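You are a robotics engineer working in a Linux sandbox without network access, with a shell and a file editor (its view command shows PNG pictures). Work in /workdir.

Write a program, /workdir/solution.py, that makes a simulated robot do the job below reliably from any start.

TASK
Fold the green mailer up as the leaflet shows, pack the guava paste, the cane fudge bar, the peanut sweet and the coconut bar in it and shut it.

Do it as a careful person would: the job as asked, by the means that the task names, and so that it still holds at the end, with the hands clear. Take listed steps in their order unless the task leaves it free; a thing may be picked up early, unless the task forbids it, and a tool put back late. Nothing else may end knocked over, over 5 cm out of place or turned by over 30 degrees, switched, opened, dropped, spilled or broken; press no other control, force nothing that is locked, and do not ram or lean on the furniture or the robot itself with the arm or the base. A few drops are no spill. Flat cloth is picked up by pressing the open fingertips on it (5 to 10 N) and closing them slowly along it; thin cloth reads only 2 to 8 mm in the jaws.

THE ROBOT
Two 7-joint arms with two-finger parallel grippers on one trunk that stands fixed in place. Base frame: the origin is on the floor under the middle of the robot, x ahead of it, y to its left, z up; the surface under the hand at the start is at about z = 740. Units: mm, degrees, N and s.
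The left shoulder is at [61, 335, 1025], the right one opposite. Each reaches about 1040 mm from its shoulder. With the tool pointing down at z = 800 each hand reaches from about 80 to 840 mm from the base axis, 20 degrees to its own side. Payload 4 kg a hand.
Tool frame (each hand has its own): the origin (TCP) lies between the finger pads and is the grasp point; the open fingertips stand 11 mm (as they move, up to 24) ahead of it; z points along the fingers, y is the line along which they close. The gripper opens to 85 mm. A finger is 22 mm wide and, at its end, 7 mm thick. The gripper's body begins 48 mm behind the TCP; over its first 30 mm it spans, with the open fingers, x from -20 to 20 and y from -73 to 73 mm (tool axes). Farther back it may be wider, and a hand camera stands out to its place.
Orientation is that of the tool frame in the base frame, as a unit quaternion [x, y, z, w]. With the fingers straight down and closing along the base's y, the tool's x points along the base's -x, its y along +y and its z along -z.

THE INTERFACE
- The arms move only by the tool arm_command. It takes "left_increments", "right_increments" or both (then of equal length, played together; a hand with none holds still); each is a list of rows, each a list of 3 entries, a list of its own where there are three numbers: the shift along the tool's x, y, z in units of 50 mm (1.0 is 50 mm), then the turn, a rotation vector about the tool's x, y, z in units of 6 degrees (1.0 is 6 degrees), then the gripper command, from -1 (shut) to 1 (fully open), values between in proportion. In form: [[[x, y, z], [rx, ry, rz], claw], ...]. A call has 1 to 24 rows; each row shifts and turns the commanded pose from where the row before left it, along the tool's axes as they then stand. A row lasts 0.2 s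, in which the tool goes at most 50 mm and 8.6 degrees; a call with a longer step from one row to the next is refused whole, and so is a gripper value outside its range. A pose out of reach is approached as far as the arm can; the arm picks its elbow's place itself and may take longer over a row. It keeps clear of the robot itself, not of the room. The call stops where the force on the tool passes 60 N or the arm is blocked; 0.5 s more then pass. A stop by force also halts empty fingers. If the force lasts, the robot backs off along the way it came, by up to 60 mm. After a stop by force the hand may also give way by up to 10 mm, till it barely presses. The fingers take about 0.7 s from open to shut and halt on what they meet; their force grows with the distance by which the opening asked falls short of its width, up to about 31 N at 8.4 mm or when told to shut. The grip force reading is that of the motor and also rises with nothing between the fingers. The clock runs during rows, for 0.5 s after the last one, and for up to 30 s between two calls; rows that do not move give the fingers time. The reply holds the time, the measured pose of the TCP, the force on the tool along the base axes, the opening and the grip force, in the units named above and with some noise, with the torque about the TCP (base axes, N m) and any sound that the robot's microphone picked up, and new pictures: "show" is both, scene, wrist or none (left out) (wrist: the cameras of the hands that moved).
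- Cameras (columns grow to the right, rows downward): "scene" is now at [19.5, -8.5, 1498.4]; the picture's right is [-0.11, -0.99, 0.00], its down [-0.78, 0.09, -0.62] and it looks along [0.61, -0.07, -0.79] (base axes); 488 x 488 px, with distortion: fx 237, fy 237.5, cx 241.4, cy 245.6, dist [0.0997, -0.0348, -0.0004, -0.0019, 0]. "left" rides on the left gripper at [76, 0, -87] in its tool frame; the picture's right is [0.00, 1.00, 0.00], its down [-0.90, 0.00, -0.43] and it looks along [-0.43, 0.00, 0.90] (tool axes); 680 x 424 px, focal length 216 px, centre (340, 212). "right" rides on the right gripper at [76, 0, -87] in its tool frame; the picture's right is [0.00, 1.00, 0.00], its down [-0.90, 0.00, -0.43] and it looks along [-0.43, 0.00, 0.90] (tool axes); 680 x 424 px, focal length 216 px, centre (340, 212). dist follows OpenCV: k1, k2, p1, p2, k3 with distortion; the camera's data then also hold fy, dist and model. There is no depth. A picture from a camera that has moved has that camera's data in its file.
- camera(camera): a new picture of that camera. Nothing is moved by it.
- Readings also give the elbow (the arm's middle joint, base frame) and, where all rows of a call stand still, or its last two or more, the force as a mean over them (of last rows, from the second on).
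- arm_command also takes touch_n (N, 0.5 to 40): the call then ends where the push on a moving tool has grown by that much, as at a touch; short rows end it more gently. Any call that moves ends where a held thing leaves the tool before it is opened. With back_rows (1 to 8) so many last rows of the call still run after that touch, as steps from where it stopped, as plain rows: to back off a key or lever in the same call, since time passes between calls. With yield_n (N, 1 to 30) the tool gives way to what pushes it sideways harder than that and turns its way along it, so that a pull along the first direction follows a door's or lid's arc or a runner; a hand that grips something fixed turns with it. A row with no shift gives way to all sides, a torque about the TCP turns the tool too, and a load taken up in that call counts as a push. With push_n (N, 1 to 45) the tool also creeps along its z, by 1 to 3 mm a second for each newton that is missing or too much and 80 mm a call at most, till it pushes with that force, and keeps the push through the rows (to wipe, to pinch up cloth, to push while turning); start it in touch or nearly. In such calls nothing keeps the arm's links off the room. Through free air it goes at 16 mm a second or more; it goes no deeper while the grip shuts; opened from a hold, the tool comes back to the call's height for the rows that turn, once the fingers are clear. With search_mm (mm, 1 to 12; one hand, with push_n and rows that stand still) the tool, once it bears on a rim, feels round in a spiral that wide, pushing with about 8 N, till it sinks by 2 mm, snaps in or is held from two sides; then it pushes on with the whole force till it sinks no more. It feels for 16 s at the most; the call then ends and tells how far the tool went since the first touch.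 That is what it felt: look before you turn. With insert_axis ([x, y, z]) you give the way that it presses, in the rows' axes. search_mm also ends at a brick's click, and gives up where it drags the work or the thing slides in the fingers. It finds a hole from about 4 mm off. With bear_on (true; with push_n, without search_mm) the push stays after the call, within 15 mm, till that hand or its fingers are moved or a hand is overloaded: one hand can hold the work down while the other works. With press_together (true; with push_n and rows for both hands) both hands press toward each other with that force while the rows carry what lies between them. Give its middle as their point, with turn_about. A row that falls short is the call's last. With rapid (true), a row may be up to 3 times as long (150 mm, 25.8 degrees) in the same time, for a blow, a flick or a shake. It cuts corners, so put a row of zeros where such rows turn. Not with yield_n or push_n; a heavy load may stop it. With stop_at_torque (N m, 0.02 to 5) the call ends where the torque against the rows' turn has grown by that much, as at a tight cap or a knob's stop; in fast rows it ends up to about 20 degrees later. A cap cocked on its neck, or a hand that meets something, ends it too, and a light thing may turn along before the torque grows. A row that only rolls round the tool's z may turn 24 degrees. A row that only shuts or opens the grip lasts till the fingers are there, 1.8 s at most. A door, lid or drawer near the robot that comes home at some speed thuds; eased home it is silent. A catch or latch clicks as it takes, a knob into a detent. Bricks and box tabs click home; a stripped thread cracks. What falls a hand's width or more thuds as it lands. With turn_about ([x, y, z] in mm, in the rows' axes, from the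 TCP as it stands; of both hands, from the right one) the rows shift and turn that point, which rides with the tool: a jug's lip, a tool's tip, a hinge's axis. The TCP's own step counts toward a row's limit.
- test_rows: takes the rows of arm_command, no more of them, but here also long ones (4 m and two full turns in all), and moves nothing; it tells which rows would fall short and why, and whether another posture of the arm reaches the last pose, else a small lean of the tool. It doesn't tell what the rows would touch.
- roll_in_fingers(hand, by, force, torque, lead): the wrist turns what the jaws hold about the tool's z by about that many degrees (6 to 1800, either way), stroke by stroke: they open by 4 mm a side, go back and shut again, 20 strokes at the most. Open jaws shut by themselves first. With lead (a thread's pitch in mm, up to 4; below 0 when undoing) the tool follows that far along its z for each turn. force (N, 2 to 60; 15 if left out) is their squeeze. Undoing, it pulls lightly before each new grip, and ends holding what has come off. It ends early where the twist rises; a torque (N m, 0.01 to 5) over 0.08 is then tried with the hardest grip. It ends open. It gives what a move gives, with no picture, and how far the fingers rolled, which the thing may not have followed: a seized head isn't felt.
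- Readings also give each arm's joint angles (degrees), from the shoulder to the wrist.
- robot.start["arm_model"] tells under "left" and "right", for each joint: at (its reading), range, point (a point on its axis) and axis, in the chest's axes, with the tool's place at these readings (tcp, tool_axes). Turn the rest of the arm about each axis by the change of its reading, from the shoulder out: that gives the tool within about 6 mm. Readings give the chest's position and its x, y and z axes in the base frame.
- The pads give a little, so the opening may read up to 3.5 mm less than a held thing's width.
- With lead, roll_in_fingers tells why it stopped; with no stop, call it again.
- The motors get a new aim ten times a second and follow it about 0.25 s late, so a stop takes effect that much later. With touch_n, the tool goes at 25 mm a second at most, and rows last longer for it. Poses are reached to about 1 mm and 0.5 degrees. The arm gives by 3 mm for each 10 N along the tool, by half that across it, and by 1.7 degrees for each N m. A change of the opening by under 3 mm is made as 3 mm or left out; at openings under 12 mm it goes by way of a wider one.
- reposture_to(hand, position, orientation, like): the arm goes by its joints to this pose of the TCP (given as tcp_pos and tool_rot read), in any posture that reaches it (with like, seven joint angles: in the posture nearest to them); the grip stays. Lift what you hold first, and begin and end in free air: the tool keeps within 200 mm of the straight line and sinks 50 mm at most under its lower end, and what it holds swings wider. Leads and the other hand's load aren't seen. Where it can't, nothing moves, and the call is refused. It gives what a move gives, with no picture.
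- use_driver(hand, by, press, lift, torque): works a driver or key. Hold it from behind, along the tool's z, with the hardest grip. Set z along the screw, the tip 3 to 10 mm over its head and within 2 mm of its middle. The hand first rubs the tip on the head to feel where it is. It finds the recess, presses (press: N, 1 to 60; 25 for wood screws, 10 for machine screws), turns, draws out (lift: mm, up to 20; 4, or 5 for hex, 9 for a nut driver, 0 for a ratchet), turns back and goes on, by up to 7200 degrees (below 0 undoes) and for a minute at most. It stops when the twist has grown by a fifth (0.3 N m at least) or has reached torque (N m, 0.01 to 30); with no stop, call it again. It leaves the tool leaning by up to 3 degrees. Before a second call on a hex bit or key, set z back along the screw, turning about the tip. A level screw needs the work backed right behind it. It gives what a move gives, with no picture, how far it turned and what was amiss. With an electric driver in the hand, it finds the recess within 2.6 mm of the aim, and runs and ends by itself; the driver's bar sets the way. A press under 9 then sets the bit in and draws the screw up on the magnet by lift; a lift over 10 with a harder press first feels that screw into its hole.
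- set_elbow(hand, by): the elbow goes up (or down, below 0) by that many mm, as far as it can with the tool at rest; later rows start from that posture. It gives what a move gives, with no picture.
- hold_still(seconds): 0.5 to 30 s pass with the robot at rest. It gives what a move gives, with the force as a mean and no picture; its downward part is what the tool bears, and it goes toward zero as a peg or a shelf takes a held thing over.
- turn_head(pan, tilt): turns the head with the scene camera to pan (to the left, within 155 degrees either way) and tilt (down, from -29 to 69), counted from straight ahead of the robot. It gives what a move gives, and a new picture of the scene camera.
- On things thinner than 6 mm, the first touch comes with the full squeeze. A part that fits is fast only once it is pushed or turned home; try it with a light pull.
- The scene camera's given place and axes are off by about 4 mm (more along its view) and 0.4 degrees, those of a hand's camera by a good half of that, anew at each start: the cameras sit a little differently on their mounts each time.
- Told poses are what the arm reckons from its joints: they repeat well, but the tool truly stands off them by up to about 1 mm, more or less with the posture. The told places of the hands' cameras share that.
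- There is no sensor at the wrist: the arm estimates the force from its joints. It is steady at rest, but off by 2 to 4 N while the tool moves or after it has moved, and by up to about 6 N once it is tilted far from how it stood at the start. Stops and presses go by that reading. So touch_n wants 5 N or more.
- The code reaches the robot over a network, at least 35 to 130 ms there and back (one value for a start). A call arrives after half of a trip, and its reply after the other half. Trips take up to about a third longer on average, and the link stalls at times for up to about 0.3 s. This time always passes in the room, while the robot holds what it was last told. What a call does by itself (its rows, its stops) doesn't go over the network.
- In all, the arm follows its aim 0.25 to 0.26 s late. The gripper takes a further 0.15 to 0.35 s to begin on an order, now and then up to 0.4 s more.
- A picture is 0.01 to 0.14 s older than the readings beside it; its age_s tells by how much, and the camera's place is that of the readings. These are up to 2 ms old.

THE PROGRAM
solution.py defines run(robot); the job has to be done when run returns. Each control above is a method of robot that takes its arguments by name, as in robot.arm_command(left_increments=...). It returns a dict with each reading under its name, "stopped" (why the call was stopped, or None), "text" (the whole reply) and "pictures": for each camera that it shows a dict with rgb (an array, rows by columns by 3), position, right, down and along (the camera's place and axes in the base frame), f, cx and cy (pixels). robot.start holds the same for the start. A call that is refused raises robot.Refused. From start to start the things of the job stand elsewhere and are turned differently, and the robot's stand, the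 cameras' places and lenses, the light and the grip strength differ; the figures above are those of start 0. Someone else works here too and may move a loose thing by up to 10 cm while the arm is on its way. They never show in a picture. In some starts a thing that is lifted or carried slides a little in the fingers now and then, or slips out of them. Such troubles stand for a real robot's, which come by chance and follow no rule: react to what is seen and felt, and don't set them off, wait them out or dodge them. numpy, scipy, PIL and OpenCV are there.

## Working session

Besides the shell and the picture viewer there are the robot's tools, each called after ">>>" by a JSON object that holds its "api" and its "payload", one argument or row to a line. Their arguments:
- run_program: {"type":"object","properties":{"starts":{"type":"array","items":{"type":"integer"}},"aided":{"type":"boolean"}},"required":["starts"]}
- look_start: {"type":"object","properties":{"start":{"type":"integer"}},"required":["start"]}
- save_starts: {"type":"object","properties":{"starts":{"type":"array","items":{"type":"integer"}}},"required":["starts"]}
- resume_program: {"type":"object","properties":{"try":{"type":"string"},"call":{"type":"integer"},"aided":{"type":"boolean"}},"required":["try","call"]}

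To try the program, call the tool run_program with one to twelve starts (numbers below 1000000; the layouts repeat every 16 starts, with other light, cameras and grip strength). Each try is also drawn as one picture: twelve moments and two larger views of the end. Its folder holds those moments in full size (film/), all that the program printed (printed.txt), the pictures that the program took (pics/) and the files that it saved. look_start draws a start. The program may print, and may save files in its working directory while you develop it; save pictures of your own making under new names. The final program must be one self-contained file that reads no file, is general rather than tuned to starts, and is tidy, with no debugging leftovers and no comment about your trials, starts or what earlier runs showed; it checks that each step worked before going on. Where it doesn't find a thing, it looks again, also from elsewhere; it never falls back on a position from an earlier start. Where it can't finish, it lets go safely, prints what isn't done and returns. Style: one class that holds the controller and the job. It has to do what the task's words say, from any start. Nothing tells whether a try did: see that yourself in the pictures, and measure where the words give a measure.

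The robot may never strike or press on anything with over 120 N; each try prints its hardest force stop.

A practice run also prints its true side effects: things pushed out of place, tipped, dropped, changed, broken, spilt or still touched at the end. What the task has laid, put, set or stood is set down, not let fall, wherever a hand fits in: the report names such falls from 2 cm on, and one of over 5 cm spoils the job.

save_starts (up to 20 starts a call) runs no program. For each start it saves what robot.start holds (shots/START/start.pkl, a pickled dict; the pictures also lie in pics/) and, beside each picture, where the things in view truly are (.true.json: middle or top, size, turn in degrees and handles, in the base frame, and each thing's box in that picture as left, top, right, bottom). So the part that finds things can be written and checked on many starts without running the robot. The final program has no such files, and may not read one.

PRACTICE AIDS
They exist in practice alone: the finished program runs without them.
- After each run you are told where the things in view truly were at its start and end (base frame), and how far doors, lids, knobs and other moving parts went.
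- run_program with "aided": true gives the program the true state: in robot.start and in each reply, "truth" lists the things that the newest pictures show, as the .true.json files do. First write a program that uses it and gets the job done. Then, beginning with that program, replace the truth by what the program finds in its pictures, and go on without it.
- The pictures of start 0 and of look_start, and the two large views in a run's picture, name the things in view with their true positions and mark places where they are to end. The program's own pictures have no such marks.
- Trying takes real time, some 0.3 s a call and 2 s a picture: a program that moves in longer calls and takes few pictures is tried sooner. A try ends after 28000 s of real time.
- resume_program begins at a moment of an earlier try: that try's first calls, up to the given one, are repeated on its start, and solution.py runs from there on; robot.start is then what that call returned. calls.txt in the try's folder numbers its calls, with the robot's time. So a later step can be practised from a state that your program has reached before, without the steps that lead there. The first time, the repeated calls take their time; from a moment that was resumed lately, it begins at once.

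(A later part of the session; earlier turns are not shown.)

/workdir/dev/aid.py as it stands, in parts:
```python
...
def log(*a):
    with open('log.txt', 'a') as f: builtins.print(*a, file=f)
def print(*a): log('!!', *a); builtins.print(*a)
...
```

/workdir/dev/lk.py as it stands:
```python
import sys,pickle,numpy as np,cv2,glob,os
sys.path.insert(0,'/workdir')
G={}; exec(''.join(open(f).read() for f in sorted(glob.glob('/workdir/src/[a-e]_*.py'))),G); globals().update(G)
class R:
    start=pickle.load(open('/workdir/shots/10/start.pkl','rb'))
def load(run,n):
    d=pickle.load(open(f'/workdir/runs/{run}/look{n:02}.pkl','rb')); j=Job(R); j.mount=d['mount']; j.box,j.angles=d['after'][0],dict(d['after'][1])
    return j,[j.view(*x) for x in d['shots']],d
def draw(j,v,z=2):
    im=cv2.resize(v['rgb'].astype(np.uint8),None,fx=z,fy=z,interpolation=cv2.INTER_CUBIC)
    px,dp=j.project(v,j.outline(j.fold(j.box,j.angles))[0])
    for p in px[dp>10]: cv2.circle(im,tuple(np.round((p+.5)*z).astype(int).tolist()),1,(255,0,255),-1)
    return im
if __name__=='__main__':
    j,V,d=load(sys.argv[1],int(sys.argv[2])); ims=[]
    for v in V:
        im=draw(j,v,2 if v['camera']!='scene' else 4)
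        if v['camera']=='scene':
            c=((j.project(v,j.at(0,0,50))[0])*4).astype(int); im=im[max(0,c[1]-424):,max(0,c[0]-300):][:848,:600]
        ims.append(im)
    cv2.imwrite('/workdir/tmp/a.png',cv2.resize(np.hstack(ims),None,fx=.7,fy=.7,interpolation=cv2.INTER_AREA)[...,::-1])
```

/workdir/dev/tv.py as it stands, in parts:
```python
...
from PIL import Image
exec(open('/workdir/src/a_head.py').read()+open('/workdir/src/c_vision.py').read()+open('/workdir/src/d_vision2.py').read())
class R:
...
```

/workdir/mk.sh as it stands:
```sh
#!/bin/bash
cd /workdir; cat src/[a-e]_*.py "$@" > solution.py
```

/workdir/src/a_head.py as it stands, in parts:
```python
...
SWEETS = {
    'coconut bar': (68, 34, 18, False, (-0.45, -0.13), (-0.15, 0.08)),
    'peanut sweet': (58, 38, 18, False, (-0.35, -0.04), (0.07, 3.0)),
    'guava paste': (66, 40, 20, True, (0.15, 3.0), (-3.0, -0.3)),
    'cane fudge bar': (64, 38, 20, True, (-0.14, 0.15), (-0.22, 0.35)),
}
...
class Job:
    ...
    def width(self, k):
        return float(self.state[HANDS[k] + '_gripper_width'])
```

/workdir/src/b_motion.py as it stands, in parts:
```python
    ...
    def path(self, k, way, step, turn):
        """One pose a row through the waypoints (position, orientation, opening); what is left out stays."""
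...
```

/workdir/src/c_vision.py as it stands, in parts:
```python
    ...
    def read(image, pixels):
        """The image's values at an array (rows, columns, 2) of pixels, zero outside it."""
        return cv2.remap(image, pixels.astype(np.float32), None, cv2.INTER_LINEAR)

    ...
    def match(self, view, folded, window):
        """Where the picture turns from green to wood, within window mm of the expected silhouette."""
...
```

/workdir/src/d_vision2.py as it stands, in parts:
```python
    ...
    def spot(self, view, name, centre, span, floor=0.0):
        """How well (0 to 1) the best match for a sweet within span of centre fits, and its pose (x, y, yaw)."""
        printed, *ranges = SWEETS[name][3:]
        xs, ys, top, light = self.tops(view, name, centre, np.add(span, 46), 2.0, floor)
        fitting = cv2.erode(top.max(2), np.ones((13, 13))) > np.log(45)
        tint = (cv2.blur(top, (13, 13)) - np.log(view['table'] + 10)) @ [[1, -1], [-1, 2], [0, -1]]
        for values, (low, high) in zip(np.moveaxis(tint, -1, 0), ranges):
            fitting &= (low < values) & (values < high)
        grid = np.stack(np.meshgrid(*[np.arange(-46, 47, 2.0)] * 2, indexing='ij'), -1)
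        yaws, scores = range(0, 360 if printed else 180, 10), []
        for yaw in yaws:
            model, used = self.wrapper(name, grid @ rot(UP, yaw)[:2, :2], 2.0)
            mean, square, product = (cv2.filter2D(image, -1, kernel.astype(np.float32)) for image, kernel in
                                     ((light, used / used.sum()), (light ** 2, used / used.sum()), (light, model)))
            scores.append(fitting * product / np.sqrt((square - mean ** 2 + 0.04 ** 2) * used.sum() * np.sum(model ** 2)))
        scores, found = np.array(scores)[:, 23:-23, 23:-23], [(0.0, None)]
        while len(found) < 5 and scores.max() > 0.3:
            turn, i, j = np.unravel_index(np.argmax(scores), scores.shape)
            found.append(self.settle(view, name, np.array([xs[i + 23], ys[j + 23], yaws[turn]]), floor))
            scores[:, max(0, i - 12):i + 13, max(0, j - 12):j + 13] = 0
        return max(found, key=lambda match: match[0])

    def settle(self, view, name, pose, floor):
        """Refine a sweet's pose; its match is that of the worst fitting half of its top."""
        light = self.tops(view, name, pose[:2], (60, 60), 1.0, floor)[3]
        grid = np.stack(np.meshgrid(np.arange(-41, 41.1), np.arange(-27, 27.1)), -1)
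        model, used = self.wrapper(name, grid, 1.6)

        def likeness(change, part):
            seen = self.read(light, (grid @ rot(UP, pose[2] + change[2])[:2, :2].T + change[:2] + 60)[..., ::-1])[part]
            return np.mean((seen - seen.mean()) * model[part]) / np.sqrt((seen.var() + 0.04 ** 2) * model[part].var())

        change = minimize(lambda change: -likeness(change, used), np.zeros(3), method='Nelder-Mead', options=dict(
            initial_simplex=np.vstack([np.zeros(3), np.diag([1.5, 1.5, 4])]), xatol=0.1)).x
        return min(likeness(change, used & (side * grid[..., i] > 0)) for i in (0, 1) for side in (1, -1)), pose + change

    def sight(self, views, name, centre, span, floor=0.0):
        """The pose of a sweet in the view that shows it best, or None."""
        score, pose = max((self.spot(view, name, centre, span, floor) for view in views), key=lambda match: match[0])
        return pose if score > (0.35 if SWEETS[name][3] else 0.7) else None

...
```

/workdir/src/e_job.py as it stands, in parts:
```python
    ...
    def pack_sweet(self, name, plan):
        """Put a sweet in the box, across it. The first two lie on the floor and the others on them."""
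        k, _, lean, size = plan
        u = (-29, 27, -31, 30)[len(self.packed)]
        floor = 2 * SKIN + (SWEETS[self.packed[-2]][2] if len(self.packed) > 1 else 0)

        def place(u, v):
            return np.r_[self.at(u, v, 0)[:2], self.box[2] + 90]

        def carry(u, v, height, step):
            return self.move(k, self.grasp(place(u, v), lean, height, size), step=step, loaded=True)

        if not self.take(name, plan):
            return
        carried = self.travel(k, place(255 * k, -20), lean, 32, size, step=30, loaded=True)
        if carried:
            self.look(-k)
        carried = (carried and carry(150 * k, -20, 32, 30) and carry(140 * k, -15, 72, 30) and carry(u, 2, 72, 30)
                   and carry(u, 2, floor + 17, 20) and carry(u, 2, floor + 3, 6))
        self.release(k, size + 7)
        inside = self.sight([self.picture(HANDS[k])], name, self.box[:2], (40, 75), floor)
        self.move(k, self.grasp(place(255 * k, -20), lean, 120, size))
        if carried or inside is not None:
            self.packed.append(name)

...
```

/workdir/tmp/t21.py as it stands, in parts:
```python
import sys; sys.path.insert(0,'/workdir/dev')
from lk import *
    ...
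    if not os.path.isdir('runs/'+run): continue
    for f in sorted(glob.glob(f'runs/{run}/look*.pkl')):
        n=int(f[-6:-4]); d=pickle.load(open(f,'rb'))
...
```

```bash
cd /workdir && cat > tmp/t22.py <<'E'
import sys; sys.path.insert(0,'/workdir/dev')
from lk import *
import re
src=''.join(open(f).read() for f in sorted(glob.glob('/workdir/src/[a-e]_*.py')))
src=src.replace("return max(found, key=lambda match: match[0])","return found")
exec(src,G); Job=G['Job']
import lk; lk.Job=Job
part=int(sys.argv[1]); out=[]
runs=[r[5:] for r in sorted(glob.glob('runs/02[4-9]_start*')) if os.path.isdir(r)]
for run in runs[part::2]:
    for f in sorted(glob.glob(f'runs/{run}/look*.pkl')):
        n=int(f[-6:-4]); d=pickle.load(open(f,'rb'))
        if d['tag']=='look': continue
        j,V,d=lk.load(run,n)
        if d['tag']=='survey': cases=[(nm,[v for v in V if v['camera']!='scene'],((670,0),(240,560),0.)) for nm in ('coconut bar','peanut sweet')]
        elif d['name'] in ('coconut bar','peanut sweet'): cases=[(d['name'],V[-1:],d['args'])]
        else: continue
        for name,vs,args in cases:
            t=d['truth'].get(name)
            if not t: continue
            fs=[m for v in vs for m in j.spot(v,name,*args) if m[1] is not None]
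            e=lambda m:np.linalg.norm(m[1][:2]-t['centre'][:2])
            tr=max([m for m in fs if e(m)<10],key=lambda m:m[0],default=(0,np.zeros(3))); fa=max([m for m in fs if e(m)>=10],key=lambda m:m[0],default=(0,np.zeros(3)))
            print(name[:5],'box' if args[2] else d['tag'],f'{tr[0]:.2f} {fa[0]:.2f} {e(tr):.1f}',run,n,fa[1].round(),flush=True)
E
python3 - <<'E'
import re
p='/workdir/src/a_head.py'; s=open(p).read()
s=s.replace("(-0.35, -0.04), (0.07, 3.0)","(-0.35, 0.12), (0.07, 3.0)"); open(p,'w').write(s)
p='/workdir/src/d_vision2.py'; s=open(p).read()
s=s.replace("fitting = cv2.erode(top.max(2), np.ones((13, 13))) > np.log(45)","fitting = cv2.erode(cv2.blur(top.max(2), (3, 3)), np.ones((11, 11))) > np.log(42)"); open(p,'w').write(s)
E
export OMP_NUM_THREADS=1; (python3 tmp/t22.py 0 > tmp/r0.txt & python3 tmp/t22.py 1 > tmp/r1.txt; wait); for nm in cocon peanu; do for tg in survey sight box; do echo "== $nm $tg"; cat tmp/r[01].txt | grep "^$nm $tg" | sort -k3 -n | head -3; echo ..; cat tmp/r[01].txt | grep "^$nm $tg" | sort -k4 -nr | head -3; done; done
```

```text
== cocon survey
cocon survey 0.89 0.78 1.3 024_start0 0 [754. 183.  15.]
cocon survey 0.93 0.57 0.8 025_start16 0 [874.  55.  86.]
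cocon survey 0.93 0.67 4.5 025_start30 0 [ 782. -326.   13.]
..
cocon survey 0.95 0.81 1.5 025_start17 0 [725. 348. 106.]
cocon survey 0.89 0.78 1.3 024_start0 0 [754. 183.  15.]
cocon survey 0.93 0.72 2.9 025_start21 0 [816. 176.  66.]
== cocon sight
cocon sight 0.00 0.56 876.1 024_start11 3 [ 932. -283.  109.]
cocon sight 0.79 0.58 1.8 025_start17 25 [ 615. -360.  108.]
cocon sight 0.84 0.67 2.6 025_start21 3 [ 741. -293.   83.]
..
cocon sight 0.88 0.69 2.2 025_start21 2 [ 742. -292.   82.]
cocon sight 0.84 0.67 2.6 025_start21 3 [ 741. -293.   83.]
cocon sight 0.95 0.66 2.2 025_start27 2 [ 841. -415.   18.]
== cocon box
cocon box 0.00 0.00 770.3 025_start30 24 [0. 0. 0.]
cocon box 0.80 0.00 3.2 025_start21 32 [0. 0. 0.]
cocon box 0.81 0.00 0.9 025_start27 30 [0. 0. 0.]
..
cocon box 0.89 0.00 1.3 025_start4 23 [0. 0. 0.]
cocon box 0.86 0.00 1.4 025_start16 36 [0. 0. 0.]
cocon box 0.86 0.00 1.0 025_start24 39 [0. 0. 0.]
== peanu survey
peanu survey 0.86 0.50 1.6 025_start27 0 [531. 419.  62.]
peanu survey 0.88 0.54 1.5 025_start30 0 [428. 436. 172.]
peanu survey 0.91 0.51 1.8 024_start0 0 [877.  65.  90.]
..
peanu survey 0.93 0.70 3.7 025_start16 0 [513. 417.  69.]
peanu survey 0.93 0.65 2.3 024_start6 0 [711. 494. 172.]
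peanu survey 0.97 0.64 1.7 024_start9 0 [860. 112.  42.]
== peanu sight
peanu sight 0.69 0.24 1.2 025_start17 33 [ 510. -356.   11.]
peanu sight 0.70 0.25 1.3 025_start17 30 [ 510. -356.   12.]
peanu sight 0.70 0.27 0.9 025_start27 33 [ 660. -464.  105.]
..
peanu sight 0.93 0.40 1.1 025_start4 25 [ 637. -145.   90.]
peanu sight 0.92 0.39 1.5 025_start4 26 [ 658. -140.   90.]
peanu sight 0.95 0.38 2.9 024_start9 3 [671. -79.  65.]
== peanu box
peanu box 0.87 0.34 0.5 025_start27 35 [610.  40.  90.]
peanu box 0.87 0.38 2.0 025_start21 37 [583.  43.  89.]
peanu box 0.87 0.40 0.5 025_start17 38 [581.  42.  89.]
..
peanu box 0.91 0.83 1.3 025_start4 28 [594.  30.  -0.]
peanu box 0.91 0.81 0.4 025_start30 37 [593.  29. 180.]
peanu box 0.89 0.78 0.6 025_start16 41 [594.  27.   0.]
```

```bash
cd /workdir && python3 - <<'E'
p='/workdir/src/d_vision2.py'; s=open(p).read()
old=s[s.index("        scores, found = np.array(scores)"):s.index("    def settle(")]
new='''        scores, found = np.array(scores)[:, 23:-23, 23:-23], [(0.0, None)]
        for _ in range(4):
            turn, i, j = np.unravel_index(np.argmax(scores), scores.shape)
            if scores[turn, i, j] < 0.3:
                break
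            score, pose = self.settle(view, name, np.array([xs[i + 23], ys[j + 23], yaws[turn]]), floor)
            if fitting[np.abs(xs - pose[0]).argmin(), np.abs(ys - pose[1]).argmin()]:
                found.append((score, pose))
            scores[:, max(0, i - 12):i + 13, max(0, j - 12):j + 13] = 0
        return max(found, key=lambda match: match[0])

'''
s=s.replace(old,new).replace("(0.35 if SWEETS[name][3] else 0.7)","(0.35 if SWEETS[name][3] else 0.6)"); open(p,'w').write(s)
E
export OMP_NUM_THREADS=1; (python3 tmp/t22.py 0 > tmp/r0.txt & python3 tmp/t22.py 1 > tmp/r1.txt; wait); for nm in cocon peanu; do for tg in survey sight box; do echo "== $nm $tg"; cat tmp/r[01].txt | grep "^$nm $tg" | sort -k3 -n | head -2; echo ..; cat tmp/r[01].txt | grep "^$nm $tg" | sort -k4 -nr | head -3; done; done; ls tmp/t1*.py; head -30 dev/tv.py
```

```text
== cocon survey
cocon survey 0.89 0.78 1.3 024_start0 0 [754. 183.  15.]
cocon survey 0.93 0.57 0.8 025_start16 0 [874.  55.  86.]
..
cocon survey 0.95 0.81 1.5 025_start17 0 [725. 348. 106.]
cocon survey 0.89 0.78 1.3 024_start0 0 [754. 183.  15.]
cocon survey 0.93 0.67 4.5 025_start30 0 [ 782. -326.   13.]
== cocon sight
cocon sight 0.00 0.56 876.1 024_start11 3 [ 932. -283.  109.]
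cocon sight 0.79 0.58 1.8 025_start17 25 [ 615. -360.  108.]
..
cocon sight 0.88 0.69 2.2 025_start21 2 [ 742. -292.   82.]
cocon sight 0.84 0.67 2.6 025_start21 3 [ 741. -293.   83.]
cocon sight 0.95 0.66 2.2 025_start27 2 [ 841. -415.   18.]
== cocon box
cocon box 0.00 0.00 770.3 025_start30 24 [0. 0. 0.]
cocon box 0.80 0.00 3.2 025_start21 32 [0. 0. 0.]
..
cocon box 0.89 0.00 1.3 025_start4 23 [0. 0. 0.]
cocon box 0.86 0.00 1.4 025_start16 36 [0. 0. 0.]
cocon box 0.86 0.00 1.0 025_start24 39 [0. 0. 0.]
== peanu survey
peanu survey 0.86 0.50 1.6 025_start27 0 [531. 419.  62.]
peanu survey 0.88 0.54 1.5 025_start30 0 [428. 436. 172.]
..
peanu survey 0.93 0.70 3.7 025_start16 0 [513. 417.  69.]
peanu survey 0.93 0.65 2.3 024_start6 0 [711. 494. 172.]
peanu survey 0.96 0.64 2.2 024_start10 0 [708. 496. 175.]
== peanu sight
peanu sight 0.69 0.24 1.2 025_start17 33 [ 510. -356.   11.]
peanu sight 0.70 0.25 1.3 025_start17 30 [ 510. -356.   12.]
..
peanu sight 0.82 0.30 1.1 025_start21 35 [ 481. -324.   52.]
peanu sight 0.95 0.27 2.9 024_start9 3 [ 853. -180.   90.]
peanu sight 0.76 0.27 1.3 024_start6 3 [ 672. -336.   24.]
== peanu box
peanu box 0.87 0.00 0.5 025_start27 35 [0. 0. 0.]
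peanu box 0.87 0.36 0.5 025_start17 38 [611.  41.  90.]
..
peanu box 0.87 0.38 2.0 025_start21 37 [583.  43.  89.]
peanu box 0.88 0.36 1.5 025_start24 44 [582.  42.  89.]
peanu box 0.87 0.36 0.5 025_start17 38 [611.  41.  90.]
tmp/t1.py
tmp/t10.py
tmp/t11.py
import sys,json,pickle,glob,time; sys.path.insert(0,'/workdir/dev')
from vis import load
from PIL import Image
exec(open('/workdir/src/a_head.py').read()+open('/workdir/src/c_vision.py').read()+open('/workdir/src/d_vision2.py').read())
class R:
    start=pickle.load(open('/workdir/shots/0/start.pkl','rb'))
def truth(i):
    T={}
    for cm in('scene','left','right'):
        for t in json.load(open(f'/workdir/shots/{i}/pics/000_{cm}.true.json'))['things']: T[t['name']]=t
    return T
def draw(j,v,sc=1):
    im=cv2.resize(v['rgb'].astype(np.uint8),None,fx=sc,fy=sc,interpolation=cv2.INTER_CUBIC); F=j.fold(j.box,j.angles)
    px,d=j.project(v,j.outline(v,F)[0])
    for p in px[d>10]: cv2.circle(im,tuple(int(x) for x in np.round((p+.5)*sc-.5)),0,(255,255,0),-1)
    for p in j.match(v,F,3)[1]: cv2.circle(im,tuple(int(x) for x in np.round((p+.5)*sc-.5)),1,(255,0,255),-1)
    return im
```

```bash
cd /workdir && python3 - <<'E'
p='/workdir/src/e_job.py'; s=open(p).read()
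import glob
for f in glob.glob('/workdir/src/*.py'):
    s=open(f).read()
    old="""                   and carry(u, 2, floor + 17, 20) and carry(u, 2, floor + 3, 6))"""
    if old in s:
        s=s.replace(old,"""                   and carry(u, 2, floor + 17, 20) and carry(u, 2, floor + 3, 6) and self.width(k) > size - 2.4)"""); open(f,'w').write(s); print(f)
E
./mk.sh dev/aid.py && python3 -c "import solution" 2>&1 | tail -1; grep -h 'pack_sweet\|carry' runs/025_start*/log.txt | grep -o 'w=[0-9.]*' | sort | uniq -c
```

```text
/workdir/src/e_job.py
ValueError: invalid literal for int() with base 10: '/workdir'
     18 w=33.9
     18 w=34.0
      6 w=34.1
     12 w=37.1
     12 w=37.2
      6 w=37.3
      6 w=37.6
      6 w=37.7
     30 w=38.0
     12 w=38.1
      3 w=39.1
     12 w=39.2
      6 w=39.3
     12 w=39.6
      9 w=39.7
      2 w=9.4
     10 w=9.6
      2 w=9.7
```

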